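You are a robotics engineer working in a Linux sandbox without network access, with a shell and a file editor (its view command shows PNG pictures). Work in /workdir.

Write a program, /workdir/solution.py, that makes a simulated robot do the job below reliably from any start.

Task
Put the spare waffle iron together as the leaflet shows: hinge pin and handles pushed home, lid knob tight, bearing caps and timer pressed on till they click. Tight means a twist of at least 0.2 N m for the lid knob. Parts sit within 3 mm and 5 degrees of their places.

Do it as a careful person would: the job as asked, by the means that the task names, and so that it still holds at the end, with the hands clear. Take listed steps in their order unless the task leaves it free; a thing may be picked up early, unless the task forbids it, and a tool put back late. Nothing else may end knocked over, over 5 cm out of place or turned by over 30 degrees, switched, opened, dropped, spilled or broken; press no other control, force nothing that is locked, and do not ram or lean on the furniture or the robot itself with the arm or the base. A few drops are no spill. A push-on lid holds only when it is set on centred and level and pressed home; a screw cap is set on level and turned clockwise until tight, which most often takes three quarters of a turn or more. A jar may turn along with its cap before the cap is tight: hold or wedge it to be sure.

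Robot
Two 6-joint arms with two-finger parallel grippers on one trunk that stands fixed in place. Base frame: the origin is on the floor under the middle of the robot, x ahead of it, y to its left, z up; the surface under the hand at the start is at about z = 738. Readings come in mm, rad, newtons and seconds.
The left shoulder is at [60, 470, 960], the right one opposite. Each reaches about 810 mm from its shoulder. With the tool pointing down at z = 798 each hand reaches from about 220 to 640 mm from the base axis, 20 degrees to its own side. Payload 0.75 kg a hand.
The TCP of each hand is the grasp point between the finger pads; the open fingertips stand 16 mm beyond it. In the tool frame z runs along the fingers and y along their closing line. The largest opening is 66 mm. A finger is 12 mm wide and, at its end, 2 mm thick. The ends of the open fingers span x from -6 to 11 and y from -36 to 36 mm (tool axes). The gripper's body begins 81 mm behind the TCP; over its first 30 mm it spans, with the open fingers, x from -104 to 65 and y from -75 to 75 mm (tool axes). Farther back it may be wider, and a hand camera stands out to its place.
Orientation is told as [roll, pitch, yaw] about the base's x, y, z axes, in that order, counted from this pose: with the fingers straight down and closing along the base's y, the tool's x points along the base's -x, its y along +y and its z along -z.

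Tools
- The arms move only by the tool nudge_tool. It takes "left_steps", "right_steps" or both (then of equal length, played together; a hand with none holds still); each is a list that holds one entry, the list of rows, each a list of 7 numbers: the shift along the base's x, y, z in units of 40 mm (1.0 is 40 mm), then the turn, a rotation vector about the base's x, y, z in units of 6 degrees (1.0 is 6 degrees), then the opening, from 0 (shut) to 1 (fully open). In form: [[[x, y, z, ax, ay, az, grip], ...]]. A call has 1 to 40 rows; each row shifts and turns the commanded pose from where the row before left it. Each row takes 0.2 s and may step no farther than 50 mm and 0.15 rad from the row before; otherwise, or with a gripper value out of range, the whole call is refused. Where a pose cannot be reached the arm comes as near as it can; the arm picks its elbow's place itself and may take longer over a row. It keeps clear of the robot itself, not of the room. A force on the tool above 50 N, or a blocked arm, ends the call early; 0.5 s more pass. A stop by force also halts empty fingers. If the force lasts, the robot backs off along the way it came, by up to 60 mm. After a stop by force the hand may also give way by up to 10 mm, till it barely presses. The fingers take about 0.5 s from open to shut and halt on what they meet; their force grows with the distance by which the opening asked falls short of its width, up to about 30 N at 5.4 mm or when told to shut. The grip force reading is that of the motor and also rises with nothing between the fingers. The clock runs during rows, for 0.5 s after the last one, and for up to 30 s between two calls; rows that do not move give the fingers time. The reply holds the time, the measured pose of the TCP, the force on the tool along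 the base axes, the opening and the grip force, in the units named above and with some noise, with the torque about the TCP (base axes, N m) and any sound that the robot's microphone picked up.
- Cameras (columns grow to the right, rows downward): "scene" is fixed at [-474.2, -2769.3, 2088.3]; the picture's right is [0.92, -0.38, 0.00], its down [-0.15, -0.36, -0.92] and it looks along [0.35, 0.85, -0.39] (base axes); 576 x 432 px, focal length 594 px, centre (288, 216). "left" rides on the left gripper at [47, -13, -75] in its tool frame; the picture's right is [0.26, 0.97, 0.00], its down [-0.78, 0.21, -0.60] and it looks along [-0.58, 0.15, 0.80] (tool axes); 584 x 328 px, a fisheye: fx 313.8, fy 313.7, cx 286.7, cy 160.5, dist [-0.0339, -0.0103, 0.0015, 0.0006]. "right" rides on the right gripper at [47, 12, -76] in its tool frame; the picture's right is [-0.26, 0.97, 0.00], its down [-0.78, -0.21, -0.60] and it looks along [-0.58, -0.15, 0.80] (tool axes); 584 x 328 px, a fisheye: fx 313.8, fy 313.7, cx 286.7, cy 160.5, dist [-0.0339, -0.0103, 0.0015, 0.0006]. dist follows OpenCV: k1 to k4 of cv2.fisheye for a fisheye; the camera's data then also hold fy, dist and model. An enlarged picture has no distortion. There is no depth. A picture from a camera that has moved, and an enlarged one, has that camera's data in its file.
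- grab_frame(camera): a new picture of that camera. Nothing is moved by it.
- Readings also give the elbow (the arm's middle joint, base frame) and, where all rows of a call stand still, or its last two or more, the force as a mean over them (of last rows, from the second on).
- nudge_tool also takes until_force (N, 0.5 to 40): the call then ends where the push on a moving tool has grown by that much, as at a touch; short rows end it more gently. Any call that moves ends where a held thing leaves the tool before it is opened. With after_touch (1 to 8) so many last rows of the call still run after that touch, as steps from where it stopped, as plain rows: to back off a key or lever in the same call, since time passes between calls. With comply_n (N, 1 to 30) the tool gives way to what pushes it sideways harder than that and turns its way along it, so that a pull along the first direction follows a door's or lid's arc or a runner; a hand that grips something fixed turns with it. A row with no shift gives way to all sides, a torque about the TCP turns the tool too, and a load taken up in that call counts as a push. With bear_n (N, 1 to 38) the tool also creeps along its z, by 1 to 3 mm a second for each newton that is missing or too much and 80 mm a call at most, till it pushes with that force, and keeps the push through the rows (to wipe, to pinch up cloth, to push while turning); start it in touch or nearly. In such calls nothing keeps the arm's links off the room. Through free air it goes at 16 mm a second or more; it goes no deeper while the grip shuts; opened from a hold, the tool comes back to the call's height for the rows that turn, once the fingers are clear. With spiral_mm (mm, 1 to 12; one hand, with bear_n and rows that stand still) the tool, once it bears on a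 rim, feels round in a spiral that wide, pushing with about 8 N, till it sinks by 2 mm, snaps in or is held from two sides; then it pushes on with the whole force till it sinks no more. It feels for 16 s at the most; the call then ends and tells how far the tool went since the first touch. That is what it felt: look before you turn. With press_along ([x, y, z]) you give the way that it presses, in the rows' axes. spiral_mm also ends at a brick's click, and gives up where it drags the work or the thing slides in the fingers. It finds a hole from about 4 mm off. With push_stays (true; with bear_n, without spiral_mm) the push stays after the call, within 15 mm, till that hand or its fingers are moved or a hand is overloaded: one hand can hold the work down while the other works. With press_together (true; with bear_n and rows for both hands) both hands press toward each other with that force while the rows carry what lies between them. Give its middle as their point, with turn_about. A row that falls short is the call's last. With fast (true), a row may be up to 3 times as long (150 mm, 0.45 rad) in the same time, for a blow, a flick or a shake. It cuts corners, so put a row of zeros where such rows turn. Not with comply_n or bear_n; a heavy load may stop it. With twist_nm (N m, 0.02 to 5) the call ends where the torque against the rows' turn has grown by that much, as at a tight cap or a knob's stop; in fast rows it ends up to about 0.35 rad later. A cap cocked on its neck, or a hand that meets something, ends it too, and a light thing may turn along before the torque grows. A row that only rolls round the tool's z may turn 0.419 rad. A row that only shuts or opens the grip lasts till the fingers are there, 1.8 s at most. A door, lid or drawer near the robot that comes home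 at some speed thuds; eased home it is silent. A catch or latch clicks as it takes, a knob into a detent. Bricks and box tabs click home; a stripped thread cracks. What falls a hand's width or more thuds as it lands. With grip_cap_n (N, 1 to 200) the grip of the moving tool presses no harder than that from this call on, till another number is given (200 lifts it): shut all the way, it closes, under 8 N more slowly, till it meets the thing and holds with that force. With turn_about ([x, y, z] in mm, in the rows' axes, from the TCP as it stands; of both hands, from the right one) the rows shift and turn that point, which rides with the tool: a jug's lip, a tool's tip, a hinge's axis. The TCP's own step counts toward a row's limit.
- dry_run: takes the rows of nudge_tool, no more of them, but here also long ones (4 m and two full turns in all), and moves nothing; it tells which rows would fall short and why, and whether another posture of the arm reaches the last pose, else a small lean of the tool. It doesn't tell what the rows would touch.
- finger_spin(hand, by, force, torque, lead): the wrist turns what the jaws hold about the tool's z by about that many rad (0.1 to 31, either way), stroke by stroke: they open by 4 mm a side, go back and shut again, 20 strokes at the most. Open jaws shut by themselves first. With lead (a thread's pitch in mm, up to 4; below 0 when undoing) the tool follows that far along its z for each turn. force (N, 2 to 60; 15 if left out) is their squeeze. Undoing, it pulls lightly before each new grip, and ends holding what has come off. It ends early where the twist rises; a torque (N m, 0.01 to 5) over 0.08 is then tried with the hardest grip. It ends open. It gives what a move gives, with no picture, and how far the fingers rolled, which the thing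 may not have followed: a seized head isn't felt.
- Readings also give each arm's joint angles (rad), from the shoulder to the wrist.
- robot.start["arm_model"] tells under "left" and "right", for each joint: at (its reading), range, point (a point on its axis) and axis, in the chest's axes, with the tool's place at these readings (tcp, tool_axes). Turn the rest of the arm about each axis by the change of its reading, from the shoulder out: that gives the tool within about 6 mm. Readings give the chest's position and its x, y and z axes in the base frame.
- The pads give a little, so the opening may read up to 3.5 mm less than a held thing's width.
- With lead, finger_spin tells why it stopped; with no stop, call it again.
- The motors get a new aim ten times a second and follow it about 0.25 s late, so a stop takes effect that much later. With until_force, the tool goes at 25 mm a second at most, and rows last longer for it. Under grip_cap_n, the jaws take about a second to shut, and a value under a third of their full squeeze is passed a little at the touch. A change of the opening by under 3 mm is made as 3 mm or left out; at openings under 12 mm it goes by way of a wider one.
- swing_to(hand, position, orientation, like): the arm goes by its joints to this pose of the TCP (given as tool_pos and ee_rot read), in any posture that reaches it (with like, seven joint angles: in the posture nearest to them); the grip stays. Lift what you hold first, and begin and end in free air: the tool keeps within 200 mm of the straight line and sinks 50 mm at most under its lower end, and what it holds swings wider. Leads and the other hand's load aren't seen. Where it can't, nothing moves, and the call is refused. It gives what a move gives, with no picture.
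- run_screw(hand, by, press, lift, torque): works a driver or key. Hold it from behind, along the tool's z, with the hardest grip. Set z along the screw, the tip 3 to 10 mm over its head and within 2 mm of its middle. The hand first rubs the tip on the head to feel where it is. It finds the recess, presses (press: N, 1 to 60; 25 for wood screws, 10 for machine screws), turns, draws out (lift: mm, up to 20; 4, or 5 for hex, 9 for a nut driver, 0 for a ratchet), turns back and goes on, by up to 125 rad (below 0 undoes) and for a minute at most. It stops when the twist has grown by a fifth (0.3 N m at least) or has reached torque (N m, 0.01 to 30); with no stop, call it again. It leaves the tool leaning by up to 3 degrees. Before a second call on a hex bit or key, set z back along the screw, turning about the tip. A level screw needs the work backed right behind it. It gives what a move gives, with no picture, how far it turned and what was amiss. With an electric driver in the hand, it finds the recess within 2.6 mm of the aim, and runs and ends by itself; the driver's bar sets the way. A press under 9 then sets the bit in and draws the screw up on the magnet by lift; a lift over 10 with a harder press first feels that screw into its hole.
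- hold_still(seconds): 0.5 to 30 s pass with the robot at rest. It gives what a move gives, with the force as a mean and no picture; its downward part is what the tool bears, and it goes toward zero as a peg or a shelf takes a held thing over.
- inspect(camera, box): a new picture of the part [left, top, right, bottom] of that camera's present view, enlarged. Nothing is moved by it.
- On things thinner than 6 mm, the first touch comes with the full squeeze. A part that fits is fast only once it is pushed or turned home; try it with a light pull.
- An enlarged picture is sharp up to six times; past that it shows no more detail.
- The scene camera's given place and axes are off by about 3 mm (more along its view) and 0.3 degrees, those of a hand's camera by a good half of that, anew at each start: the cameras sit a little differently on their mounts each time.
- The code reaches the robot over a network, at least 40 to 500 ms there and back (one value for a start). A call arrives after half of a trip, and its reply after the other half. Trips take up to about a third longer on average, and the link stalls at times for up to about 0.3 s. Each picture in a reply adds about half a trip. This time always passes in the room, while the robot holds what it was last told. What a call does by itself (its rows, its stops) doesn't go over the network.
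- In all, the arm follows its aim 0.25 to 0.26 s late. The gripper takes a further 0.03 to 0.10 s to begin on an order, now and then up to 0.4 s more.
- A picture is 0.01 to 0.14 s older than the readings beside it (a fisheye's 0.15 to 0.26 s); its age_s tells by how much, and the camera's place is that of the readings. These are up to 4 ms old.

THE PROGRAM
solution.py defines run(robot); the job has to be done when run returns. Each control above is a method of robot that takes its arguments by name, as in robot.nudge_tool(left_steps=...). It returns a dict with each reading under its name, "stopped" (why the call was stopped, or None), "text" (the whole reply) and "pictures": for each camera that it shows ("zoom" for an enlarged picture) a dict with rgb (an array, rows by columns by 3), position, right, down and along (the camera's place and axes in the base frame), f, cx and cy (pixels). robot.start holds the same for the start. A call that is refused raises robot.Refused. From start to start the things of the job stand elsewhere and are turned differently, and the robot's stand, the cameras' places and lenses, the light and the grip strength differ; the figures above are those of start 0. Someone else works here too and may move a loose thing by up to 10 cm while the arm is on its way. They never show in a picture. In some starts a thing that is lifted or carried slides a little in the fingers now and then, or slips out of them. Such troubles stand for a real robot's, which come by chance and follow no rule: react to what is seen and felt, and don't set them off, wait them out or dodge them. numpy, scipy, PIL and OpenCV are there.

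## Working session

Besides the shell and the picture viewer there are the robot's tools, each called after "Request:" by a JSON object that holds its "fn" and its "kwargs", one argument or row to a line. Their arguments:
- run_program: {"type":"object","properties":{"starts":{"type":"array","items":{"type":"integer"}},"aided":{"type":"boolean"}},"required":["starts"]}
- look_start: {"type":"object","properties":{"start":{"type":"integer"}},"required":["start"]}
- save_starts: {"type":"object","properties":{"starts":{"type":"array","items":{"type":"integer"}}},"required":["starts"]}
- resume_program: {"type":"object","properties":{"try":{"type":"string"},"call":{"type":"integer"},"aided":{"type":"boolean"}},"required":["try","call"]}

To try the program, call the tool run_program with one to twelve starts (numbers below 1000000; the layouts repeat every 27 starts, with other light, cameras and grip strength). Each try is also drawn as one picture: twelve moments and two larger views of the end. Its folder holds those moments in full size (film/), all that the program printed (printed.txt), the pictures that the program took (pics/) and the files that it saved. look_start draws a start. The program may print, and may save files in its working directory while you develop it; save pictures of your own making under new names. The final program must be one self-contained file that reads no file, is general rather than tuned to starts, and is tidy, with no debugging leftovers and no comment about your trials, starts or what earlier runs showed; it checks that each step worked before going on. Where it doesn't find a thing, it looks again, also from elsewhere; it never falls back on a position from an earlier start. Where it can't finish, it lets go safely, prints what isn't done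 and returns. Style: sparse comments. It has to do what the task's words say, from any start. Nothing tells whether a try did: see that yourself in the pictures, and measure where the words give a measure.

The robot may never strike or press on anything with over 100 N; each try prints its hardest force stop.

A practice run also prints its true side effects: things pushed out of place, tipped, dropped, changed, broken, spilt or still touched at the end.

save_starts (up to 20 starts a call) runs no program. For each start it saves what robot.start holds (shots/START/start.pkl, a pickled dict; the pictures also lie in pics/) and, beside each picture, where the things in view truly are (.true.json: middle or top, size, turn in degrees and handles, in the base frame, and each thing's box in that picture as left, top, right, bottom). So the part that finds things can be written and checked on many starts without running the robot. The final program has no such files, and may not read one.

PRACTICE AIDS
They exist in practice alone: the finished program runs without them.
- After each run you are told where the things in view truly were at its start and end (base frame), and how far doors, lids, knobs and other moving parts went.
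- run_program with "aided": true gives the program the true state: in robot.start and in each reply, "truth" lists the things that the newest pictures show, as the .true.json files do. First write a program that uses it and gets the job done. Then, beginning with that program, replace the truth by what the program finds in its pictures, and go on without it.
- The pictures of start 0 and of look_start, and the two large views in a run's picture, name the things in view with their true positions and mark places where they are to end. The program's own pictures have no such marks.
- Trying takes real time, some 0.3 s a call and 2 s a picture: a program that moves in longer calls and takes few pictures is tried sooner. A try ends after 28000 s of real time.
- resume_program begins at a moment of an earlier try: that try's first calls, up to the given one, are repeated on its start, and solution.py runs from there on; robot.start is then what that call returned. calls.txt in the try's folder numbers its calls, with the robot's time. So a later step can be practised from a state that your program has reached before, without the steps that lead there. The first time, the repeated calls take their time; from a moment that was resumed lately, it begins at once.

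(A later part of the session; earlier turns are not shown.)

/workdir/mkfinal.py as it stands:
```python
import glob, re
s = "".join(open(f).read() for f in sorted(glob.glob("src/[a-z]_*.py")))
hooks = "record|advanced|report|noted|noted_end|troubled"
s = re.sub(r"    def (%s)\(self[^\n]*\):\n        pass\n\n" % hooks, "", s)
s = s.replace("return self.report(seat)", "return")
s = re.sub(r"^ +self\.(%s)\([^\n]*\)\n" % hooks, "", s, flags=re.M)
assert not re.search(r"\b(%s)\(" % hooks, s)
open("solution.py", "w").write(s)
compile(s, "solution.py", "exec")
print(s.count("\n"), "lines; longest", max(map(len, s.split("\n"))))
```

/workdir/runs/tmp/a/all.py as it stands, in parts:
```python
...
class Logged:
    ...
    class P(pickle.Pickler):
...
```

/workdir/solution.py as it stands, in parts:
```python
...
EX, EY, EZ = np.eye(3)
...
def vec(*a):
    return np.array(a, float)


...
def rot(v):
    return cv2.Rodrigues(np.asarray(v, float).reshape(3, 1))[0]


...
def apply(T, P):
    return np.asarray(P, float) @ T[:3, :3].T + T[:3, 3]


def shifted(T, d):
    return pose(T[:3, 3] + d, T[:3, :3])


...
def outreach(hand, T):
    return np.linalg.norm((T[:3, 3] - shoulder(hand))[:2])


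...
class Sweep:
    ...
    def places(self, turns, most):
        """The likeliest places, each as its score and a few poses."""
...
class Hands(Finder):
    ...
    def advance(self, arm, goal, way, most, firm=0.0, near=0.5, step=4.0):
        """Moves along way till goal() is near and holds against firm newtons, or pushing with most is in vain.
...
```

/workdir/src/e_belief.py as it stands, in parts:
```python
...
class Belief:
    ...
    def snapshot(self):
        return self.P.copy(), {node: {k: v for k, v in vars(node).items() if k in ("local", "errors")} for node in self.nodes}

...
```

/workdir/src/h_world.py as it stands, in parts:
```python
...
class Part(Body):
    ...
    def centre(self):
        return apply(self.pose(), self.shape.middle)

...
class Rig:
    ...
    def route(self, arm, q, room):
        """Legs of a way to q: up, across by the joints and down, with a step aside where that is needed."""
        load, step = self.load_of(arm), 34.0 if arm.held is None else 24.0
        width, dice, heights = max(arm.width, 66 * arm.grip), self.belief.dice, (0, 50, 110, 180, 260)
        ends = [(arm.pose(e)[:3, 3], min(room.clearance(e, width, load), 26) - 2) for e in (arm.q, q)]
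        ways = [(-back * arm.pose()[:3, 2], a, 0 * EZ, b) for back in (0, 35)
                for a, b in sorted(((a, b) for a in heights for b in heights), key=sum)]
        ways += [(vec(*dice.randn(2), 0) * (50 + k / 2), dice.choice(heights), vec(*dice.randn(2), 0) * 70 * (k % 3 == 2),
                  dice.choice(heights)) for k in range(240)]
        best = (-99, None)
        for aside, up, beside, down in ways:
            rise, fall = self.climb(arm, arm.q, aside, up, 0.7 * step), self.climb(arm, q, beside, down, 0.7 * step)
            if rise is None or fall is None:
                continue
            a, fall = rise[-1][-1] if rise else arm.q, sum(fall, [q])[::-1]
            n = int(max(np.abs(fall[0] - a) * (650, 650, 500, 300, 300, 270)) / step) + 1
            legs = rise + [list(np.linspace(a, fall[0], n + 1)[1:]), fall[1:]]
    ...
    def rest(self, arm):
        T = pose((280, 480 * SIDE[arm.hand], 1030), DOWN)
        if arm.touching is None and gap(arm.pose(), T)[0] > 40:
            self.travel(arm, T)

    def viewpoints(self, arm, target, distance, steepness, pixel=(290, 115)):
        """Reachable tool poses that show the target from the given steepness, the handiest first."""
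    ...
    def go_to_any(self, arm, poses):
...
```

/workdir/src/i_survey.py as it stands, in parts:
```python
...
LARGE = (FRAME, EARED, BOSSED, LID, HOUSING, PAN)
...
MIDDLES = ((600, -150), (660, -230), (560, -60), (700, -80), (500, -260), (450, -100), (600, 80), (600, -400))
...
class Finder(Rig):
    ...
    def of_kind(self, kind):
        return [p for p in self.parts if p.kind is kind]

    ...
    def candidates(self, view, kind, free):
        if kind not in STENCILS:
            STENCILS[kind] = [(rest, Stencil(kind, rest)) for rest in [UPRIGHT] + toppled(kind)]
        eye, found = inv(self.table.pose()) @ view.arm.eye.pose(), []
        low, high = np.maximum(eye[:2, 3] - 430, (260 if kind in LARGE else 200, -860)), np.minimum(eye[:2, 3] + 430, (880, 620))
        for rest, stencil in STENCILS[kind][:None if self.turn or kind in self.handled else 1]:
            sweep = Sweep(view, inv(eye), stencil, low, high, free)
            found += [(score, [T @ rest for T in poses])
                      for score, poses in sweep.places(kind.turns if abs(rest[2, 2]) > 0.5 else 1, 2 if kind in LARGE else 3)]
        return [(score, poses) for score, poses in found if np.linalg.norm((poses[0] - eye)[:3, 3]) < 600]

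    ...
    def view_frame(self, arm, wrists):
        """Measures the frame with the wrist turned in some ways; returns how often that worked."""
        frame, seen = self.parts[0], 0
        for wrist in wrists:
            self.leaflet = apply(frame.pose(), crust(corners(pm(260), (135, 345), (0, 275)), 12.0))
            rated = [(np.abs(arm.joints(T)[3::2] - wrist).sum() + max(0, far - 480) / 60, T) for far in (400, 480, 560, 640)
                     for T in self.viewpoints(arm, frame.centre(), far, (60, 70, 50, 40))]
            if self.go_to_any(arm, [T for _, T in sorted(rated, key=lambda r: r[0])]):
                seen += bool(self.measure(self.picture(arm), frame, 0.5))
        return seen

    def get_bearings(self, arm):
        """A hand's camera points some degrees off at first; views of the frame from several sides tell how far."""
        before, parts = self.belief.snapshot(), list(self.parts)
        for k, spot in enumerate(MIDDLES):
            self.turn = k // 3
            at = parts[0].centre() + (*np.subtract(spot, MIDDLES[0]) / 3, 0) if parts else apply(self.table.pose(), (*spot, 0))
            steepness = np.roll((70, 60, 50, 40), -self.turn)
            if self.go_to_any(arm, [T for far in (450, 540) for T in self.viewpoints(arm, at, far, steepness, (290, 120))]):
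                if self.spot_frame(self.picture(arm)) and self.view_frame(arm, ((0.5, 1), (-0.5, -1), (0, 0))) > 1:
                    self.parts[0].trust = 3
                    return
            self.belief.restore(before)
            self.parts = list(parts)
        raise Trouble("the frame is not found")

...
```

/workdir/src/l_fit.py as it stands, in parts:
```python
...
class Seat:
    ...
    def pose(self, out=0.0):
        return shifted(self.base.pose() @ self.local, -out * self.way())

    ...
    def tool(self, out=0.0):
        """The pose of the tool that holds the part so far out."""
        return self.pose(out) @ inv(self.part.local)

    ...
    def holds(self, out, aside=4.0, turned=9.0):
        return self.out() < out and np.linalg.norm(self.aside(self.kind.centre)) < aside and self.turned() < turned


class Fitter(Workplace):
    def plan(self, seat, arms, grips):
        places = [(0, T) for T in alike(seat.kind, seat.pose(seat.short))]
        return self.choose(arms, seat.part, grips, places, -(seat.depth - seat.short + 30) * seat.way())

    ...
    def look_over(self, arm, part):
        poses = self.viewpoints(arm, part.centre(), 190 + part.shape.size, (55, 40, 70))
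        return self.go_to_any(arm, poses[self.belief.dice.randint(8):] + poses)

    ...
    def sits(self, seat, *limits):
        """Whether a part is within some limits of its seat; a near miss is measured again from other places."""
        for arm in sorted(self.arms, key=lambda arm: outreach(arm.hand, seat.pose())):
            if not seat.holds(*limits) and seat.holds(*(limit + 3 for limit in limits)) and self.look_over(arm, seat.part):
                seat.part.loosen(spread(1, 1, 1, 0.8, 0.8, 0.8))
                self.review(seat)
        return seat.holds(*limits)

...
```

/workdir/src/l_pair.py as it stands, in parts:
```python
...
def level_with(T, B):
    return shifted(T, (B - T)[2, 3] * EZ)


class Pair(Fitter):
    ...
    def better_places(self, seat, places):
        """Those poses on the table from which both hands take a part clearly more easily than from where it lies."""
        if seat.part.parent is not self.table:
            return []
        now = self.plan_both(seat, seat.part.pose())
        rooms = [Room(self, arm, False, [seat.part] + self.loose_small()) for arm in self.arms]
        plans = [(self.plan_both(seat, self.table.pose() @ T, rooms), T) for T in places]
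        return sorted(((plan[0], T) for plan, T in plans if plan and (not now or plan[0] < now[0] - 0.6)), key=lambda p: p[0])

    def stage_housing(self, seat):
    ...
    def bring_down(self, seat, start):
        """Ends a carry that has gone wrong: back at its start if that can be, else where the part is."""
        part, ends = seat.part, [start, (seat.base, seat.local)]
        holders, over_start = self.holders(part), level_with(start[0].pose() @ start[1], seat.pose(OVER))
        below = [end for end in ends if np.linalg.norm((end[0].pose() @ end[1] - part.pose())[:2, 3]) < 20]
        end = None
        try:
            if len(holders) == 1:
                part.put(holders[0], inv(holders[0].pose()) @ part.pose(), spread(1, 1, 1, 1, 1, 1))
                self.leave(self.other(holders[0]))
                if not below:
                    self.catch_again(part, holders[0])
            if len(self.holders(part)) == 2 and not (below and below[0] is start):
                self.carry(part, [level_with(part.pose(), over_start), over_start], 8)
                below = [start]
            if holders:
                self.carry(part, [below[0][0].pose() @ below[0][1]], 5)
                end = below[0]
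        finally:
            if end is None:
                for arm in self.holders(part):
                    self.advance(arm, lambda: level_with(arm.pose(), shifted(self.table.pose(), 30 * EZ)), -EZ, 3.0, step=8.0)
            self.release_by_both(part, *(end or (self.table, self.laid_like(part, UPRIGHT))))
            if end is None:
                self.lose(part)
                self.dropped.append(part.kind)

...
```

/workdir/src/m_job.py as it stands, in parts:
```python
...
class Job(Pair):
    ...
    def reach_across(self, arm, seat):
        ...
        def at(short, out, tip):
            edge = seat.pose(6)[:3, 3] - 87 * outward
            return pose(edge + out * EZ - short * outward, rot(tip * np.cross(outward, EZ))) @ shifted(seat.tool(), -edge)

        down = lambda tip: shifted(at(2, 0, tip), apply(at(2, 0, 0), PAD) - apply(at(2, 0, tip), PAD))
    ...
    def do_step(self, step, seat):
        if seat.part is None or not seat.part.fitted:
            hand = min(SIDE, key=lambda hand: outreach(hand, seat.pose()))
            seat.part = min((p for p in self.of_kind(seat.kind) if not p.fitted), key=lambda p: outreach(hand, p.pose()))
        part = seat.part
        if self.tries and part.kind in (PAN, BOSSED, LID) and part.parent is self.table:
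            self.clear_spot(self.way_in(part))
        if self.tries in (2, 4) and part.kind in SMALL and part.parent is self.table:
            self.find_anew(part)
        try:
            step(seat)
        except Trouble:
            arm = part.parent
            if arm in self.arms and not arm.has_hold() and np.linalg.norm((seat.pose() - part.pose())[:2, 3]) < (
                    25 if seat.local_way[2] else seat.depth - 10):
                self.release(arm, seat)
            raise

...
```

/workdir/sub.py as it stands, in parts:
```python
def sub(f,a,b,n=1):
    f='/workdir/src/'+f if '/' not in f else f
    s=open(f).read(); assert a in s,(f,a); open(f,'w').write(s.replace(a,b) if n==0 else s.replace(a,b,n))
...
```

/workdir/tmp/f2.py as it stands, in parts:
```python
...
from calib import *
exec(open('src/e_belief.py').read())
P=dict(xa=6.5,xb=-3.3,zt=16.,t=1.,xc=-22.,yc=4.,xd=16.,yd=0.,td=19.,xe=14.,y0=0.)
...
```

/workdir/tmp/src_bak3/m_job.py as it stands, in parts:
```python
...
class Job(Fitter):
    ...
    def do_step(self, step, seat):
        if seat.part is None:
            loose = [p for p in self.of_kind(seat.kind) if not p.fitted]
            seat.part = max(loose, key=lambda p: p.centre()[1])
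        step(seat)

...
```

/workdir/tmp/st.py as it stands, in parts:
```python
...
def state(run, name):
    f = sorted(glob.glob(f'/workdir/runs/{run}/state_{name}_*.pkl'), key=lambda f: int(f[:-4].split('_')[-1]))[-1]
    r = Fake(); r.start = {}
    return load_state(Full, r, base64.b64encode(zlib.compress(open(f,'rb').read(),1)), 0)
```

```bash
cd /workdir && cat > tmp/p.py <<'EOF'
from sub import *
sub('e_belief.py','''        return self.P.copy(), {node: {k: v for k, v in vars(node).items() if k in ("local", "errors")} for node in self.nodes}''',
'''        state = lambda node: {k: v for k, v in vars(node).items() if k in ("local", "errors")}
        return self.P.copy(), {node: state(node) for node in self.nodes}''')
sub('h_world.py','''        ways += [(vec(*dice.randn(2), 0) * (50 + k / 2), dice.choice(heights), vec(*dice.randn(2), 0) * 70 * (k % 3 == 2),
                  dice.choice(heights)) for k in range(240)]''','''        ways += [(vec(*dice.randn(2), 0) * (50 + k / 2), dice.choice(heights),
                  vec(*dice.randn(2), 0) * 70 * (k % 3 == 2), dice.choice(heights)) for k in range(240)]''')
sub('i_survey.py','''        low, high = np.maximum(eye[:2, 3] - 430, (260 if kind in LARGE else 200, -860)), np.minimum(eye[:2, 3] + 430, (880, 620))
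''','''        low = np.maximum(eye[:2, 3] - 430, (260 if kind in LARGE else 200, -860))
        high = np.minimum(eye[:2, 3] + 430, (880, 620))
''')
sub('i_survey.py','''            found += [(score, [T @ rest for T in poses])
                      for score, poses in sweep.places(kind.turns if abs(rest[2, 2]) > 0.5 else 1, 2 if kind in LARGE else 3)]
''','''            places = sweep.places(kind.turns if abs(rest[2, 2]) > 0.5 else 1, 2 if kind in LARGE else 3)
            found += [(score, [T @ rest for T in poses]) for score, poses in places]
''')
sub('i_survey.py','''max(0, far - 480) / 60, T) for far in (400, 480, 560, 640)
                     for T in''','''max(0, far - 480) / 60, T)
                     for far in (400, 480, 560, 640)
                     for T in''')
sub('i_survey.py','''            at = parts[0].centre() + (*np.subtract(spot, MIDDLES[0]) / 3, 0) if parts else apply(self.table.pose(), (*spot, 0))
''','''            at = (parts[0].centre() + (*np.subtract(spot, MIDDLES[0]) / 3, 0) if parts
                  else apply(self.table.pose(), (*spot, 0)))
''')
sub('i_survey.py','''            if self.go_to_any(arm, [T for far in (450, 540) for T in self.viewpoints(arm, at, far, steepness, (290, 120))]):
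''','''            poses = [T for far in (450, 540) for T in self.viewpoints(arm, at, far, steepness, (290, 120))]
            if self.go_to_any(arm, poses):
''')
sub('l_fit.py','''            if not seat.holds(*limits) and seat.holds(*(limit + 3 for limit in limits)) and self.look_over(arm, seat.part):
''','''            near_miss = not seat.holds(*limits) and seat.holds(*(limit + 3 for limit in limits))
            if near_miss and self.look_over(arm, seat.part):
''')
sub('l_pair.py','''        return sorted(((plan[0], T) for plan, T in plans if plan and (not now or plan[0] < now[0] - 0.6)), key=lambda p: p[0])
''','''        better = [(plan[0], T) for plan, T in plans if plan and (not now or plan[0] < now[0] - 0.6)]
        return sorted(better, key=lambda p: p[0])
''')
sub('l_pair.py','''                    self.advance(arm, lambda: level_with(arm.pose(), shifted(self.table.pose(), 30 * EZ)), -EZ, 3.0, step=8.0)
''','''                    low = shifted(self.table.pose(), 30 * EZ)
                    self.advance(arm, lambda: level_with(arm.pose(), low), -EZ, 3.0, step=8.0)
''')
sub('m_job.py','''            edge = seat.pose(6)[:3, 3] - 87 * outward
            return pose(edge + out * EZ - short * outward, rot(tip * np.cross(outward, EZ))) @ shifted(seat.tool(), -edge)
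''','''            edge, tipped = seat.pose(6)[:3, 3] - 87 * outward, rot(tip * np.cross(outward, EZ))
            return pose(edge + out * EZ - short * outward, tipped) @ shifted(seat.tool(), -edge)
''')
sub('m_job.py','''            seat.part = min((p for p in self.of_kind(seat.kind) if not p.fitted), key=lambda p: outreach(hand, p.pose()))
''','''            loose = [p for p in self.of_kind(seat.kind) if not p.fitted]
            seat.part = min(loose, key=lambda p: outreach(hand, p.pose()))
''')
EOF
PYTHONPATH=. python tmp/p.py
python - <<'EOF'
s=open('/workdir/mkfinal.py').read()
s=s.replace('assert not','''s = re.sub(r"    def project\\(self.*?\\n\\n", "", s, count=1, flags=re.S)
s = re.sub(r"\\n    def on_level\\(self.*?\\n\\n", "\\n", s, count=1, flags=re.S)
assert not''')
open('/workdir/mkfinal.py','w').write(s)
EOF
cat kin2.sh; python mkfinal.py; sed -n 1,22p solution.py; sed -n 200,226p solution.py
```

```text
#!/bin/bash
# kin2.sh "list A" "list B"
cd /workdir
OMP_NUM_THREADS=1 OPENBLAS_NUM_THREADS=1 TAG=a python kin.py "$1" a > tmp/kin_a.txt 2>&1 &
OMP_NUM_THREADS=1 OPENBLAS_NUM_THREADS=1 TAG=b python kin.py "$2" a > tmp/kin_b.txt 2>&1; wait
cat tmp/kin_a.txt tmp/kin_b.txt
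python - <<'PY'
import re
for tag in 'ab':
    for b in open(f'/workdir/runs/tmp/{tag}/out.txt').read().split('START ')[1:]:
        if 'TROUBLE' in b: print(b.split()[0], ' '.join(re.findall(r', in (\w+)',b)), '|', b[:b.index('TROUBLE')].strip().split('\n')[-1][:80])
PY
3494 lines; longest 121
"""Puts the waffle iron together as its leaflet shows.

The parts are found and measured by fitting models of their edges to the pictures of the hand cameras.
The frame is drawn to where both hands reach it; then each part is fitted, checked and, if need be, done again.
"""
import cv2
import numpy as np
from scipy.spatial import ConvexHull, cKDTree
from scipy.spatial.transform import Rotation

DEG = np.pi / 180
EX, EY, EZ = np.eye(3)
SIDE = {"left": 1.0, "right": -1.0}
DOWN = np.diag([-1.0, 1.0, -1.0])
UPPER, UPPER_LEAN, FORE, HAND = 305.94, 0.1974, 300.0, 199.8
Q_LOW = np.array([-3.054, -1.815, 0.035, -3.054, -1.832, -3.054])
Q_HIGH = np.array([3.054, 1.221, 3.106, 3.054, 2.199, 3.054])


# ---------------------------------------------------------------- geometry

def vec(*a):

    def pixels(self, P):
        """Pixels of points given in the camera's own axes."""
        if self.dist is None:
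            return P[..., :2] / np.maximum(P[..., 2:], 1e-3) * self.f + self.c
        r = np.maximum(np.hypot(P[..., 0], P[..., 1]), 1e-9)
        scale = self._bend(np.minimum(np.arctan2(r, P[..., 2]), 1.5)) / r
        return P[..., :2] * scale[..., None] * self.f + self.c

    def rays(self, uv):
        m = (np.asarray(uv, float) - self.c) / self.f
        if self.dist is not None:
            r = np.maximum(np.linalg.norm(m, axis=-1), 1e-9)
            th = r.copy()
            for _ in range(6):
                th = th + (r - self._bend(th))
            m = m * (np.tan(np.minimum(th, 1.5)) / r)[..., None]
        d = np.concatenate([m, np.ones(m.shape[:-1] + (1,))], -1) @ self.T[:3, :3].T
        return d / np.linalg.norm(d, axis=-1, keepdims=True)


# ---------------------------------------------------------------- shapes

CREASE, SOFT, INNER = 0, 1, 2
AXES = {"z": np.eye(3), "x": np.array([EY, EZ, EX]).T, "y": np.array([EZ, EX, EY]).T}
```

Request:
{"fn": "run_program", "kwargs": {
  "starts": [43,44,45,46,47,48,49,50,51,52,53,55]
}}

```text
start 43: the program ran to its end; ended at 2312 s after 1343 calls; force stops 0; side effects: none; picture: runs/052_start43/film.png
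truly, at the start (base frame, mm): waffle iron frame middle [616.0, -162.0, 799.0], turned -94.0 degrees; drip pan middle [598.0, -672.0, 763.0], turned -3.0 degrees; bearing block middle [408.0, -106.0, 767.0], turned 27.0 degrees; bearing block middle [337.0, -53.0, 767.0], turned -94.0 degrees; iron housing middle [391.0, 234.0, 771.0], turned -96.0 degrees; eared waffle grid middle [636.0, 134.0, 759.0], turned -93.0 degrees; bossed waffle grid middle [756.0, 351.0, 776.0], turned 146.0 degrees; iron lid middle [350.0, -552.0, 770.0], turned -92.0 degrees; hinge pin middle [434.0, -305.0, 757.0], turned -112.0 degrees; iron handle middle [507.0, -428.0, 757.0], turned -63.0 degrees; iron handle middle [664.0, -429.0, 757.0], turned 78.0 degrees; bearing cap middle [325.0, -242.0, 765.0], turned 76.0 degrees; bearing cap middle [340.0, -106.0, 765.0], turned -103.0 degrees; lid knob middle [311.0, -162.0, 757.0], turned -68.0 degrees; clip-on timer middle [386.0, -179.0, 757.0], turned 143.0 degrees
truly, at the end (base frame, mm): waffle iron frame middle [372.0, -137.0, 799.0], turned -95.0 degrees; drip pan middle [372.0, -137.0, 781.0], turned 85.0 degrees; bearing block middle [386.0, 12.0, 859.0], turned -95.0 degrees; bearing block middle [359.0, -287.0, 859.0], turned 85.0 degrees; iron housing middle [369.0, -177.0, 877.0], turned -95.0 degrees; eared waffle grid middle [372.0, -136.0, 869.0], turned -95.0 degrees; bossed waffle grid middle [373.0, -135.0, 905.0], turned 150.0 degrees; iron lid middle [367.0, -198.0, 906.0], turned -95.0 degrees; hinge pin middle [369.0, -20.0, 892.0], turned -94.0 degrees; iron handle middle [354.0, -357.0, 873.0], turned -95.0 degrees; iron handle middle [354.0, -356.0, 904.0], turned -95.0 degrees; bearing cap middle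 [359.0, -287.0, 869.0], turned 85.0 degrees; bearing cap middle [386.0, 12.0, 869.0], turned -95.0 degrees; lid knob middle [373.0, -135.0, 928.0], turned -89.0 degrees; clip-on timer middle [368.0, -194.0, 928.0], turned -95.0 degrees
truly, parts that move: high chair tray turns from 0 (shut) to 95 (open) degrees: -0 at the start, -0 to -0 on the way, -0 at the end
Trying again: the bossed grid is too far out to be lifted.
Trying again: the bossed grid is too far out to be lifted.
Trying again: the bossed grid slipped out.
The waffle iron is assembled.

start 44: the program ran to its end; ended at 2352 s after 1206 calls; force stops 0; side effects: none; picture: runs/052_start44/film.png
truly, at the start (base frame, mm): waffle iron frame middle [630.0, -215.0, 793.0], turned -89.0 degrees; drip pan middle [704.0, -694.0, 757.0], turned 119.0 degrees; bearing block middle [378.0, -106.0, 761.0], turned -138.0 degrees; bearing block middle [425.0, -229.0, 761.0], turned 94.0 degrees; iron housing middle [363.0, 165.0, 766.0], turned -86.0 degrees; eared waffle grid middle [617.0, 94.0, 754.0], turned -86.0 degrees; bossed waffle grid middle [688.0, 318.0, 770.0], turned 93.0 degrees; iron lid middle [441.0, -627.0, 764.0], turned -83.0 degrees; hinge pin middle [295.0, -229.0, 751.0], turned 173.0 degrees; iron handle middle [436.0, -340.0, 751.0], turned -78.0 degrees; iron handle middle [735.0, -517.0, 751.0], turned -169.0 degrees; bearing cap middle [458.0, -95.0, 759.0], turned -76.0 degrees; bearing cap middle [361.0, -220.0, 759.0], turned -116.0 degrees; lid knob middle [448.0, -159.0, 752.0], turned -20.0 degrees; clip-on timer middle [595.0, -491.0, 751.0], turned -56.0 degrees
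truly, at the end (base frame, mm): waffle iron frame middle [363.0, -133.0, 793.0], turned -92.0 degrees; drip pan middle [362.0, -133.0, 775.0], turned 88.0 degrees; bearing block middle [357.0, -283.0, 853.0], turned 88.0 degrees; bearing block middle [368.0, 17.0, 853.0], turned 88.0 degrees; iron housing middle [361.0, -174.0, 872.0], turned -92.0 degrees; eared waffle grid middle [363.0, -132.0, 864.0], turned -92.0 degrees; bossed waffle grid middle [363.0, -132.0, 899.0], turned 45.0 degrees; iron lid middle [361.0, -195.0, 900.0], turned -92.0 degrees; hinge pin middle [353.0, -16.0, 887.0], turned -92.0 degrees; iron handle middle [355.0, -354.0, 867.0], turned -92.0 degrees; iron handle middle [356.0, -353.0, 899.0], turned -92.0 degrees; bearing cap middle [357.0, -283.0, 864.0], turned -92.0 degrees; bearing cap middle [368.0, 16.0, 864.0], turned 87.0 degrees; lid knob middle [363.0, -132.0, 923.0], turned -5.0 degrees; clip-on timer middle [361.0, -190.0, 922.0], turned -92.0 degrees
truly, parts that move: high chair tray turns from 0 (shut) to 95 (open) degrees: -0 at the start, -0 to -0 on the way, -0 at the end
Trying again: the bearing cap is not where it was.
The waffle iron is assembled.

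start 45: the program ran to its end; ended at 2706 s after 1407 calls; force stops 0; side effects: none; picture: runs/052_start45/film.png
truly, at the start (base frame, mm): waffle iron frame middle [599.0, -189.0, 785.0], turned -95.0 degrees; drip pan middle [669.0, -645.0, 749.0], turned -51.0 degrees; bearing block middle [437.0, -125.0, 753.0], turned -71.0 degrees; bearing block middle [383.0, -76.0, 753.0], turned -163.0 degrees; iron housing middle [380.0, 204.0, 758.0], turned -94.0 degrees; eared waffle grid middle [621.0, 95.0, 746.0], turned -96.0 degrees; bossed waffle grid middle [696.0, 302.0, 762.0], turned -8.0 degrees; iron lid middle [359.0, -578.0, 756.0], turned -92.0 degrees; hinge pin middle [400.0, -207.0, 743.0], turned -51.0 degrees; iron handle middle [270.0, -289.0, 743.0], turned -43.0 degrees; iron handle middle [532.0, -427.0, 743.0], turned 164.0 degrees; bearing cap middle [352.0, -319.0, 751.0], turned -11.0 degrees; bearing cap middle [306.0, -73.0, 751.0], turned 163.0 degrees; lid knob middle [310.0, -142.0, 744.0], turned -134.0 degrees; clip-on timer middle [424.0, -303.0, 743.0], turned -154.0 degrees
truly, at the end (base frame, mm): waffle iron frame middle [351.0, -139.0, 785.0], turned -94.0 degrees; drip pan middle [351.0, -138.0, 767.0], turned 86.0 degrees; bearing block middle [340.0, -289.0, 845.0], turned -94.0 degrees; iron housing middle [349.0, -180.0, 863.0], turned -95.0 degrees; eared waffle grid middle [352.0, -138.0, 855.0], turned -95.0 degrees; bossed waffle grid middle [352.0, -137.0, 891.0], turned -62.0 degrees; iron lid middle [347.0, -201.0, 892.0], turned -95.0 degrees; hinge pin middle [348.0, -22.0, 879.0], turned -94.0 degrees; iron handle middle [335.0, -359.0, 859.0], turned -95.0 degrees; iron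 handle middle [334.0, -359.0, 890.0], turned -95.0 degrees; bearing cap middle [363.0, 10.0, 855.0], turned 85.0 degrees; bearing cap middle [340.0, -289.0, 855.0], turned -95.0 degrees; lid knob middle [352.0, -137.0, 914.0], turned -152.0 degrees; clip-on timer middle [347.0, -196.0, 914.0], turned -95.0 degrees
truly, parts that move: high chair tray turns from 0 (shut) to 95 (open) degrees: -0 at the start, -0 to -0 on the way, -0 at the end
Trying again: the bearing cap is not where it was.
Trying again: the eared grid slipped out.
Trying again: the hinge pin does not lie home and level.
The waffle iron is assembled.

start 46: the program ran to its end; ended at 2405 s after 1389 calls; force stops 0; side effects: none; picture: runs/052_start46/film.png
truly, at the start (base frame, mm): waffle iron frame middle [680.0, -195.0, 796.0], turned -86.0 degrees; drip pan middle [760.0, -642.0, 760.0], turned -115.0 degrees; bearing block middle [437.0, -152.0, 764.0], turned 159.0 degrees; bearing block middle [476.0, -312.0, 764.0], turned 89.0 degrees; iron housing middle [407.0, 137.0, 769.0], turned -84.0 degrees; eared waffle grid middle [665.0, 93.0, 757.0], turned -88.0 degrees; bossed waffle grid middle [733.0, 333.0, 773.0], turned -69.0 degrees; iron lid middle [480.0, -598.0, 767.0], turned -89.0 degrees; hinge pin middle [645.0, -455.0, 754.0], turned -28.0 degrees; iron handle middle [548.0, -303.0, 754.0], turned -95.0 degrees; iron handle middle [509.0, -215.0, 754.0], turned -153.0 degrees; bearing cap middle [531.0, -126.0, 762.0], turned 4.0 degrees; bearing cap middle [405.0, -277.0, 762.0], turned 162.0 degrees; lid knob middle [486.0, -363.0, 755.0], turned -97.0 degrees; clip-on timer middle [755.0, -457.0, 754.0], turned -169.0 degrees
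truly, at the end (base frame, mm): waffle iron frame middle [424.0, -135.0, 796.0], turned -90.0 degrees; drip pan middle [431.0, -130.0, 783.0], turned -93.0 degrees; bearing block middle [424.0, 15.0, 856.0], turned 90.0 degrees; iron housing middle [425.0, -175.0, 874.0], turned -90.0 degrees; eared waffle grid middle [425.0, -134.0, 866.0], turned -90.0 degrees; iron lid middle [425.0, -197.0, 903.0], turned -90.0 degrees; hinge pin middle [410.0, -18.0, 890.0], turned -89.0 degrees; iron handle middle [425.0, -356.0, 870.0], turned -90.0 degrees; iron handle middle [426.0, -355.0, 901.0], turned -90.0 degrees; bearing cap middle [424.0, 15.0, 866.0], turned -89.0 degrees; lid knob middle [426.0, -134.0, 925.0], turned -109.0 degrees; clip-on timer middle [425.0, -192.0, 925.0], turned -90.0 degrees
truly, parts that move: high chair tray turns from 0 (shut) to 95 (open) degrees: -0 at the start, -0 to -0 on the way, -0 at the end
Trying again: the bossed grid is too far out to be lifted.
Trying again: the hinge pin does not lie home and level.
The waffle iron is assembled.

start 47: the program ran to its end; ended at 2162 s after 1272 calls; force stops 0; side effects: none; picture: runs/052_start47/film.png
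truly, at the start (base frame, mm): waffle iron frame middle [599.0, -130.0, 791.0], turned -99.0 degrees; drip pan middle [609.0, -583.0, 755.0], turned -131.0 degrees; bearing block middle [303.0, -196.0, 759.0], turned -36.0 degrees; bearing block middle [413.0, -4.0, 759.0], turned 95.0 degrees; iron housing middle [398.0, 265.0, 763.0], turned -96.0 degrees; eared waffle grid middle [674.0, 191.0, 751.0], turned 84.0 degrees; bossed waffle grid middle [723.0, 400.0, 768.0], turned 159.0 degrees; iron lid middle [321.0, -485.0, 762.0], turned -94.0 degrees; hinge pin middle [386.0, -192.0, 749.0], turned 86.0 degrees; iron handle middle [385.0, -259.0, 749.0], turned -14.0 degrees; iron handle middle [614.0, -380.0, 749.0], turned -29.0 degrees; bearing cap middle [306.0, 8.0, 757.0], turned -61.0 degrees; bearing cap middle [387.0, -104.0, 757.0], turned -99.0 degrees; lid knob middle [298.0, -72.0, 749.0], turned 51.0 degrees; clip-on timer middle [453.0, -85.0, 749.0], turned -98.0 degrees
truly, at the end (base frame, mm): waffle iron frame middle [359.0, -133.0, 791.0], turned -112.0 degrees; drip pan middle [359.0, -133.0, 773.0], turned -112.0 degrees; iron housing middle [344.0, -170.0, 869.0], turned -113.0 degrees; eared waffle grid middle [360.0, -132.0, 861.0], turned 68.0 degrees; iron lid middle [336.0, -190.0, 897.0], turned -112.0 degrees; hinge pin middle [392.0, -20.0, 884.0], turned -112.0 degrees; iron handle middle [275.0, -337.0, 864.0], turned -112.0 degrees; iron handle middle [276.0, -336.0, 896.0], turned -112.0 degrees; bearing cap middle [416.0, 6.0, 861.0], turned 67.0 degrees; bearing cap middle [302.0, -272.0, 861.0], turned -113.0 degrees; lid knob middle [360.0, -131.0, 920.0], turned 11.0 degrees; clip-on timer middle [338.0, -186.0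, 920.0], turned -112.0 degrees
truly, parts that move: high chair tray turns from 0 (shut) to 95 (open) degrees: -0 at the start, -0 to -0 on the way, -0 at the end
Trying again: the bearing cap is not where it was.
The waffle iron is assembled.

start 48: the program ran to its end; ended at 2572 s after 1402 calls; force stops 0; side effects: none; picture: runs/052_start48/film.png
truly, at the start (base frame, mm): waffle iron frame middle [607.0, -197.0, 789.0], turned -97.0 degrees; drip pan middle [664.0, -625.0, 753.0], turned -178.0 degrees; bearing block middle [298.0, -60.0, 757.0], turned 121.0 degrees; bearing block middle [329.0, -298.0, 757.0], turned -100.0 degrees; iron housing middle [413.0, 197.0, 762.0], turned -93.0 degrees; eared waffle grid middle [639.0, 113.0, 750.0], turned -95.0 degrees; bossed waffle grid middle [716.0, 320.0, 766.0], turned 104.0 degrees; iron lid middle [326.0, -591.0, 760.0], turned -98.0 degrees; hinge pin middle [429.0, -105.0, 747.0], turned 15.0 degrees; iron handle middle [419.0, -351.0, 747.0], turned -170.0 degrees; iron handle middle [525.0, -467.0, 747.0], turned 164.0 degrees; bearing cap middle [436.0, -207.0, 755.0], turned 80.0 degrees; bearing cap middle [350.0, -167.0, 755.0], turned -69.0 degrees; lid knob middle [263.0, -115.0, 748.0], turned 38.0 degrees; clip-on timer middle [445.0, -281.0, 747.0], turned -84.0 degrees
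truly, at the end (base frame, mm): waffle iron frame middle [344.0, -132.0, 789.0], turned -99.0 degrees; drip pan middle [344.0, -131.0, 771.0], turned -99.0 degrees; bearing block middle [319.0, -280.0, 849.0], turned 81.0 degrees; iron housing middle [337.0, -172.0, 868.0], turned -99.0 degrees; eared waffle grid middle [343.0, -131.0, 859.0], turned -100.0 degrees; bossed waffle grid middle [344.0, -132.0, 895.0], turned 77.0 degrees; iron lid middle [333.0, -193.0, 896.0], turned -99.0 degrees; hinge pin middle [348.0, -15.0, 883.0], turned -100.0 degrees; iron handle middle [308.0, -350.0, 894.0], turned -99.0 degrees; iron handle middle [308.0, -350.0, 863.0], turned -99.0 degrees; bearing cap middle [368.0, 16.0, 859.0], turned -100.0 degrees; bearing cap middle [319.0, -280.0, 860.0], turned -99.0 degrees; lid knob middle [344.0, -132.0, 918.0], turned 30.0 degrees; clip-on timer middle [334.0, -189.0, 918.0], turned -99.0 degrees
truly, parts that move: high chair tray turns from 0 (shut) to 95 (open) degrees: -0 at the start, -0 to -0 on the way, -0 at the end
Trying again: the housing slipped out.
Trying again: the bossed grid is too far out to be lifted.
Trying again: the lid knob is not where it was.
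The waffle iron is assembled.

start 49: the program ran to its end; ended at 2232 s after 1265 calls; force stops 5, the hardest at 50 N; side effects: none; picture: runs/052_start49/film.png
truly, at the start (base frame, mm): waffle iron frame middle [615.0, -151.0, 801.0], turned -91.0 degrees; drip pan middle [694.0, -622.0, 765.0], turned -114.0 degrees; bearing block middle [449.0, -39.0, 769.0], turned -43.0 degrees; bearing block middle [347.0, -273.0, 769.0], turned 32.0 degrees; iron housing middle [387.0, 245.0, 774.0], turned -87.0 degrees; eared waffle grid middle [632.0, 145.0, 762.0], turned -91.0 degrees; bossed waffle grid middle [646.0, 377.0, 778.0], turned 116.0 degrees; iron lid middle [374.0, -553.0, 772.0], turned -90.0 degrees; hinge pin middle [373.0, -323.0, 759.0], turned 90.0 degrees; iron handle middle [642.0, -411.0, 759.0], turned -27.0 degrees; iron handle middle [554.0, -408.0, 759.0], turned -80.0 degrees; bearing cap middle [391.0, -21.0, 767.0], turned -13.0 degrees; bearing cap middle [457.0, -249.0, 767.0], turned 138.0 degrees; lid knob middle [284.0, -186.0, 760.0], turned -87.0 degrees; clip-on timer middle [377.0, -204.0, 759.0], turned 120.0 degrees
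truly, at the end (base frame, mm): waffle iron frame middle [372.0, -130.0, 801.0], turned -93.0 degrees; drip pan middle [372.0, -130.0, 783.0], turned -93.0 degrees; bearing block middle [365.0, -280.0, 861.0], turned 87.0 degrees; bearing block middle [379.0, 20.0, 861.0], turned 87.0 degrees; iron housing middle [370.0, -170.0, 879.0], turned -93.0 degrees; eared waffle grid middle [372.0, -129.0, 871.0], turned -92.0 degrees; bossed waffle grid middle [373.0, -128.0, 907.0], turned 106.0 degrees; iron lid middle [369.0, -191.0, 908.0], turned -93.0 degrees; hinge pin middle [364.0, -12.0, 895.0], turned -92.0 degrees; iron handle middle [362.0, -349.0, 906.0], turned -93.0 degrees; iron handle middle [362.0, -350.0, 875.0], turned -93.0 degrees; bearing cap middle [379.0, 20.0, 871.0], turned -93.0 degrees; bearing cap middle [365.0, -280.0, 871.0], turned -92.0 degrees; lid knob middle [373.0, -128.0, 930.0], turned -133.0 degrees; clip-on timer middle [369.0, -186.0, 930.0], turned -93.0 degrees
truly, parts that move: high chair tray turns from 0 (shut) to 95 (open) degrees: -0 at the start, -0 to -0 on the way, -0 at the end
Trying again: the right hand was stopped on its way.
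Trying again: the right hand was stopped on its way.
The waffle iron is assembled.

start 50: the program ran to its end; ended at 2491 s after 1400 calls; force stops 1, the hardest at 50 N; side effects: none; picture: runs/052_start50/film.png
truly, at the start (base frame, mm): waffle iron frame middle [597.0, -172.0, 789.0], turned -89.0 degrees; drip pan middle [677.0, -580.0, 753.0], turned 143.0 degrees; bearing block middle [443.0, -343.0, 757.0], turned -176.0 degrees; bearing block middle [443.0, -58.0, 757.0], turned -133.0 degrees; iron housing middle [378.0, 196.0, 761.0], turned -91.0 degrees; eared waffle grid middle [614.0, 120.0, 749.0], turned -92.0 degrees; bossed waffle grid middle [669.0, 347.0, 766.0], turned 25.0 degrees; iron lid middle [384.0, -603.0, 760.0], turned -98.0 degrees; hinge pin middle [301.0, -261.0, 747.0], turned -85.0 degrees; iron handle middle [448.0, -262.0, 747.0], turned -88.0 degrees; iron handle middle [363.0, -202.0, 747.0], turned -176.0 degrees; bearing cap middle [312.0, -80.0, 755.0], turned 126.0 degrees; bearing cap middle [385.0, -145.0, 755.0], turned 111.0 degrees; lid knob middle [278.0, -323.0, 747.0], turned 122.0 degrees; clip-on timer middle [270.0, -165.0, 747.0], turned 59.0 degrees
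truly, at the end (base frame, mm): waffle iron frame middle [368.0, -138.0, 789.0], turned -90.0 degrees; drip pan middle [369.0, -137.0, 771.0], turned -90.0 degrees; bearing block middle [369.0, -288.0, 849.0], turned -90.0 degrees; bearing block middle [367.0, 12.0, 849.0], turned -89.0 degrees; iron housing middle [368.0, -179.0, 867.0], turned -90.0 degrees; eared waffle grid middle [368.0, -137.0, 859.0], turned -89.0 degrees; bossed waffle grid middle [368.0, -137.0, 894.0], turned -52.0 degrees; iron lid middle [368.0, -200.0, 895.0], turned -90.0 degrees; hinge pin middle [353.0, -22.0, 882.0], turned -89.0 degrees; iron handle middle [369.0, -359.0, 862.0], turned -90.0 degrees; iron handle middle [369.0, -358.0, 894.0], turned -90.0 degrees; bearing cap middle [367.0, 12.0, 859.0], turned 91.0 degrees; bearing cap middle [369.0, -288.0, 859.0], turned 91.0 degrees; lid knob middle [368.0, -137.0, 918.0], turned 121.0 degrees; clip-on timer middle [368.0, -195.0, 917.0], turned -90.0 degrees
truly, parts that move: high chair tray turns from 0 (shut) to 95 (open) degrees: -0 at the start, -0 to -0 on the way, -0 at the end
The waffle iron is assembled.

start 51: the program ran to its end; ended at 2655 s after 1271 calls; force stops 0; side effects: none; picture: runs/052_start51/film.png
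truly, at the start (base frame, mm): waffle iron frame middle [633.0, -211.0, 801.0], turned -84.0 degrees; drip pan middle [691.0, -685.0, 765.0], turned -79.0 degrees; bearing block middle [437.0, -111.0, 769.0], turned -101.0 degrees; bearing block middle [483.0, -187.0, 769.0], turned -83.0 degrees; iron housing middle [367.0, 201.0, 774.0], turned -83.0 degrees; eared waffle grid middle [614.0, 105.0, 762.0], turned -84.0 degrees; bossed waffle grid middle [598.0, 346.0, 778.0], turned -77.0 degrees; iron lid middle [440.0, -622.0, 772.0], turned -85.0 degrees; hinge pin middle [359.0, -319.0, 759.0], turned -109.0 degrees; iron handle middle [478.0, -350.0, 759.0], turned -101.0 degrees; iron handle middle [589.0, -448.0, 759.0], turned -9.0 degrees; bearing cap middle [454.0, -45.0, 767.0], turned -74.0 degrees; bearing cap middle [315.0, -118.0, 767.0], turned -178.0 degrees; lid knob middle [429.0, -172.0, 760.0], turned 180.0 degrees; clip-on timer middle [705.0, -468.0, 759.0], turned -68.0 degrees
truly, at the end (base frame, mm): waffle iron frame middle [400.0, -135.0, 801.0], turned -84.0 degrees; drip pan middle [399.0, -135.0, 783.0], turned -84.0 degrees; bearing block middle [385.0, 14.0, 861.0], turned -84.0 degrees; iron housing middle [405.0, -175.0, 879.0], turned -84.0 degrees; eared waffle grid middle [400.0, -134.0, 871.0], turned -84.0 degrees; bossed waffle grid middle [401.0, -133.0, 907.0], turned -163.0 degrees; iron lid middle [407.0, -196.0, 908.0], turned -84.0 degrees; hinge pin middle [375.0, -20.0, 895.0], turned -84.0 degrees; iron handle middle [423.0, -354.0, 875.0], turned -84.0 degrees; iron handle middle [423.0, -353.0, 906.0], turned -84.0 degrees; bearing cap middle [415.0, -284.0, 871.0], turned -84.0 degrees; bearing cap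 middle [385.0, 14.0, 871.0], turned -84.0 degrees; lid knob middle [401.0, -133.0, 930.0], turned 173.0 degrees; clip-on timer middle [406.0, -191.0, 930.0], turned -84.0 degrees
truly, parts that move: high chair tray turns from 0 (shut) to 95 (open) degrees: -0 at the start, -0 to -0 on the way, -0 at the end
Trying again: the drip pan does not sit in its place.
Trying again: the eared grid slipped out.
Trying again: the eared grid is not where it was.
The waffle iron is assembled.

start 52: the program ran to its end; ended at 2242 s after 1217 calls; force stops 0; side effects: none; picture: runs/052_start52/film.png
truly, at the start (base frame, mm): waffle iron frame middle [619.0, -230.0, 797.0], turned -92.0 degrees; drip pan middle [689.0, -692.0, 761.0], turned 6.0 degrees; bearing block middle [559.0, 180.0, 765.0], turned -174.0 degrees; bearing block middle [453.0, -147.0, 765.0], turned -77.0 degrees; iron housing middle [397.0, 122.0, 770.0], turned -95.0 degrees; eared waffle grid middle [651.0, 49.0, 758.0], turned -93.0 degrees; bossed waffle grid middle [734.0, 281.0, 774.0], turned 121.0 degrees; iron lid middle [373.0, -629.0, 768.0], turned -95.0 degrees; hinge pin middle [329.0, -317.0, 755.0], turned 128.0 degrees; iron handle middle [422.0, -311.0, 755.0], turned 120.0 degrees; iron handle middle [506.0, -720.0, 755.0], turned -92.0 degrees; bearing cap middle [386.0, -159.0, 763.0], turned -112.0 degrees; bearing cap middle [305.0, -216.0, 763.0], turned 163.0 degrees; lid knob middle [365.0, -221.0, 756.0], turned -153.0 degrees; clip-on timer middle [618.0, -463.0, 755.0], turned 82.0 degrees
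truly, at the end (base frame, mm): waffle iron frame middle [390.0, -132.0, 797.0], turned -92.0 degrees; drip pan middle [390.0, -131.0, 779.0], turned -92.0 degrees; bearing block middle [395.0, 18.0, 857.0], turned 88.0 degrees; iron housing middle [389.0, -172.0, 876.0], turned -92.0 degrees; eared waffle grid middle [390.0, -131.0, 867.0], turned -92.0 degrees; bossed waffle grid middle [390.0, -130.0, 903.0], turned 95.0 degrees; iron lid middle [388.0, -193.0, 904.0], turned -92.0 degrees; hinge pin middle [380.0, -15.0, 891.0], turned -91.0 degrees; iron handle middle [383.0, -352.0, 871.0], turned -92.0 degrees; iron handle middle [383.0, -352.0, 902.0], turned -92.0 degrees; bearing cap middle [395.0, 18.0, 867.0], turned 88.0 degrees; bearing cap middle [385.0, -282.0, 867.0], turned -92.0 degrees; clip-on timer middle [388.0, -189.0, 926.0], turned -92.0 degrees
truly, parts that move: high chair tray turns from 0 (shut) to 95 (open) degrees: -0 at the start, -0 to -0 on the way, -0 at the end
Trying again: the lid knob has moved.
Trying again: the bossed grid is too far out to be lifted.
The waffle iron is assembled.

start 53: the program ran to its end; ended at 2167 s after 1286 calls; force stops 0; side effects: none; picture: runs/052_start53/film.png
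truly, at the start (base frame, mm): waffle iron frame middle [639.0, -233.0, 795.0], turned -90.0 degrees; drip pan middle [706.0, -733.0, 759.0], turned -134.0 degrees; bearing block middle [479.0, -287.0, 763.0], turned -92.0 degrees; bearing block middle [469.0, -169.0, 763.0], turned -13.0 degrees; iron housing middle [399.0, 173.0, 767.0], turned -90.0 degrees; eared waffle grid middle [644.0, 44.0, 755.0], turned -91.0 degrees; bossed waffle grid middle [716.0, 267.0, 771.0], turned -88.0 degrees; iron lid middle [398.0, -610.0, 766.0], turned -88.0 degrees; hinge pin middle [365.0, -285.0, 753.0], turned -26.0 degrees; iron handle middle [551.0, -477.0, 753.0], turned -69.0 degrees; iron handle middle [691.0, -496.0, 753.0], turned -54.0 degrees; bearing cap middle [408.0, -146.0, 761.0], turned 93.0 degrees; bearing cap middle [384.0, -92.0, 761.0], turned -97.0 degrees; lid knob middle [331.0, -370.0, 753.0], turned -118.0 degrees; clip-on timer middle [429.0, -379.0, 753.0], turned 14.0 degrees
truly, at the end (base frame, mm): waffle iron frame middle [403.0, -128.0, 795.0], turned -93.0 degrees; drip pan middle [404.0, -127.0, 777.0], turned -93.0 degrees; bearing block middle [411.0, 23.0, 855.0], turned 87.0 degrees; iron housing middle [401.0, -168.0, 873.0], turned -93.0 degrees; eared waffle grid middle [403.0, -126.0, 865.0], turned -93.0 degrees; bossed waffle grid middle [402.0, -126.0, 900.0], turned -139.0 degrees; iron lid middle [400.0, -189.0, 901.0], turned -93.0 degrees; hinge pin middle [396.0, -10.0, 888.0], turned -93.0 degrees; iron handle middle [392.0, -347.0, 868.0], turned -93.0 degrees; iron handle middle [391.0, -348.0, 900.0], turned -93.0 degrees; bearing cap middle [395.0, -277.0, 865.0], turned 88.0 degrees; bearing cap middle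 [411.0, 22.0, 865.0], turned -94.0 degrees; lid knob middle [402.0, -126.0, 924.0], turned -138.0 degrees; clip-on timer middle [400.0, -185.0, 923.0], turned -94.0 degrees
truly, parts that move: high chair tray turns from 0 (shut) to 95 (open) degrees: -0 at the start, -0 to -0 on the way, -0 at the end
Trying again: the hinge pin has moved.
Trying again: the hinge pin has moved.
Trying again: the bossed grid is too far out to be lifted.
The waffle iron is assembled.

start 55: the program ran to its end; ended at 2668 s after 1563 calls; force stops 0; side effects: none; picture: runs/052_start55/film.png
truly, at the start (base frame, mm): waffle iron frame middle [635.0, -116.0, 795.0], turned -85.0 degrees; drip pan middle [701.0, -568.0, 759.0], turned 25.0 degrees; bearing block middle [434.0, -18.0, 763.0], turned -117.0 degrees; bearing block middle [462.0, -115.0, 763.0], turned -97.0 degrees; iron housing middle [371.0, 271.0, 767.0], turned -84.0 degrees; eared waffle grid middle [628.0, 184.0, 755.0], turned -86.0 degrees; bossed waffle grid middle [669.0, 393.0, 772.0], turned -89.0 degrees; iron lid middle [447.0, -562.0, 766.0], turned -86.0 degrees; hinge pin middle [456.0, -183.0, 753.0], turned -80.0 degrees; iron handle middle [457.0, -282.0, 753.0], turned -134.0 degrees; iron handle middle [742.0, -358.0, 753.0], turned 100.0 degrees; bearing cap middle [363.0, -200.0, 761.0], turned -23.0 degrees; bearing cap middle [391.0, -82.0, 761.0], turned -168.0 degrees; lid knob middle [329.0, -304.0, 753.0], turned 129.0 degrees; clip-on timer middle [313.0, -25.0, 753.0], turned -69.0 degrees
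truly, at the end (base frame, mm): waffle iron frame middle [407.0, -139.0, 795.0], turned -87.0 degrees; drip pan middle [408.0, -139.0, 777.0], turned 93.0 degrees; bearing block middle [400.0, 12.0, 855.0], turned 93.0 degrees; iron housing middle [410.0, -178.0, 873.0], turned -87.0 degrees; eared waffle grid middle [407.0, -137.0, 865.0], turned -87.0 degrees; bossed waffle grid middle [407.0, -137.0, 900.0], turned -138.0 degrees; iron lid middle [411.0, -200.0, 901.0], turned -87.0 degrees; hinge pin middle [388.0, -22.0, 888.0], turned -87.0 degrees; iron handle middle [419.0, -358.0, 868.0], turned -87.0 degrees; iron handle middle [419.0, -358.0, 900.0], turned -87.0 degrees; bearing cap middle [415.0, -288.0, 865.0], turned 93.0 degrees; bearing cap middle [399.0, 11.0, 865.0], turned -87.0 degrees; lid knob middle [407.0, -137.0, 924.0], turned 124.0 degrees; clip-on timer middle [411.0, -195.0, 923.0], turned -88.0 degrees
truly, parts that move: high chair tray turns from 0 (shut) to 95 (open) degrees: -0 at the start, -0 to -0 on the way, -0 at the end
Trying again: the timer does not sit in its place.
Trying again: the timer does not sit in its place.
The waffle iron is assembled.
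```

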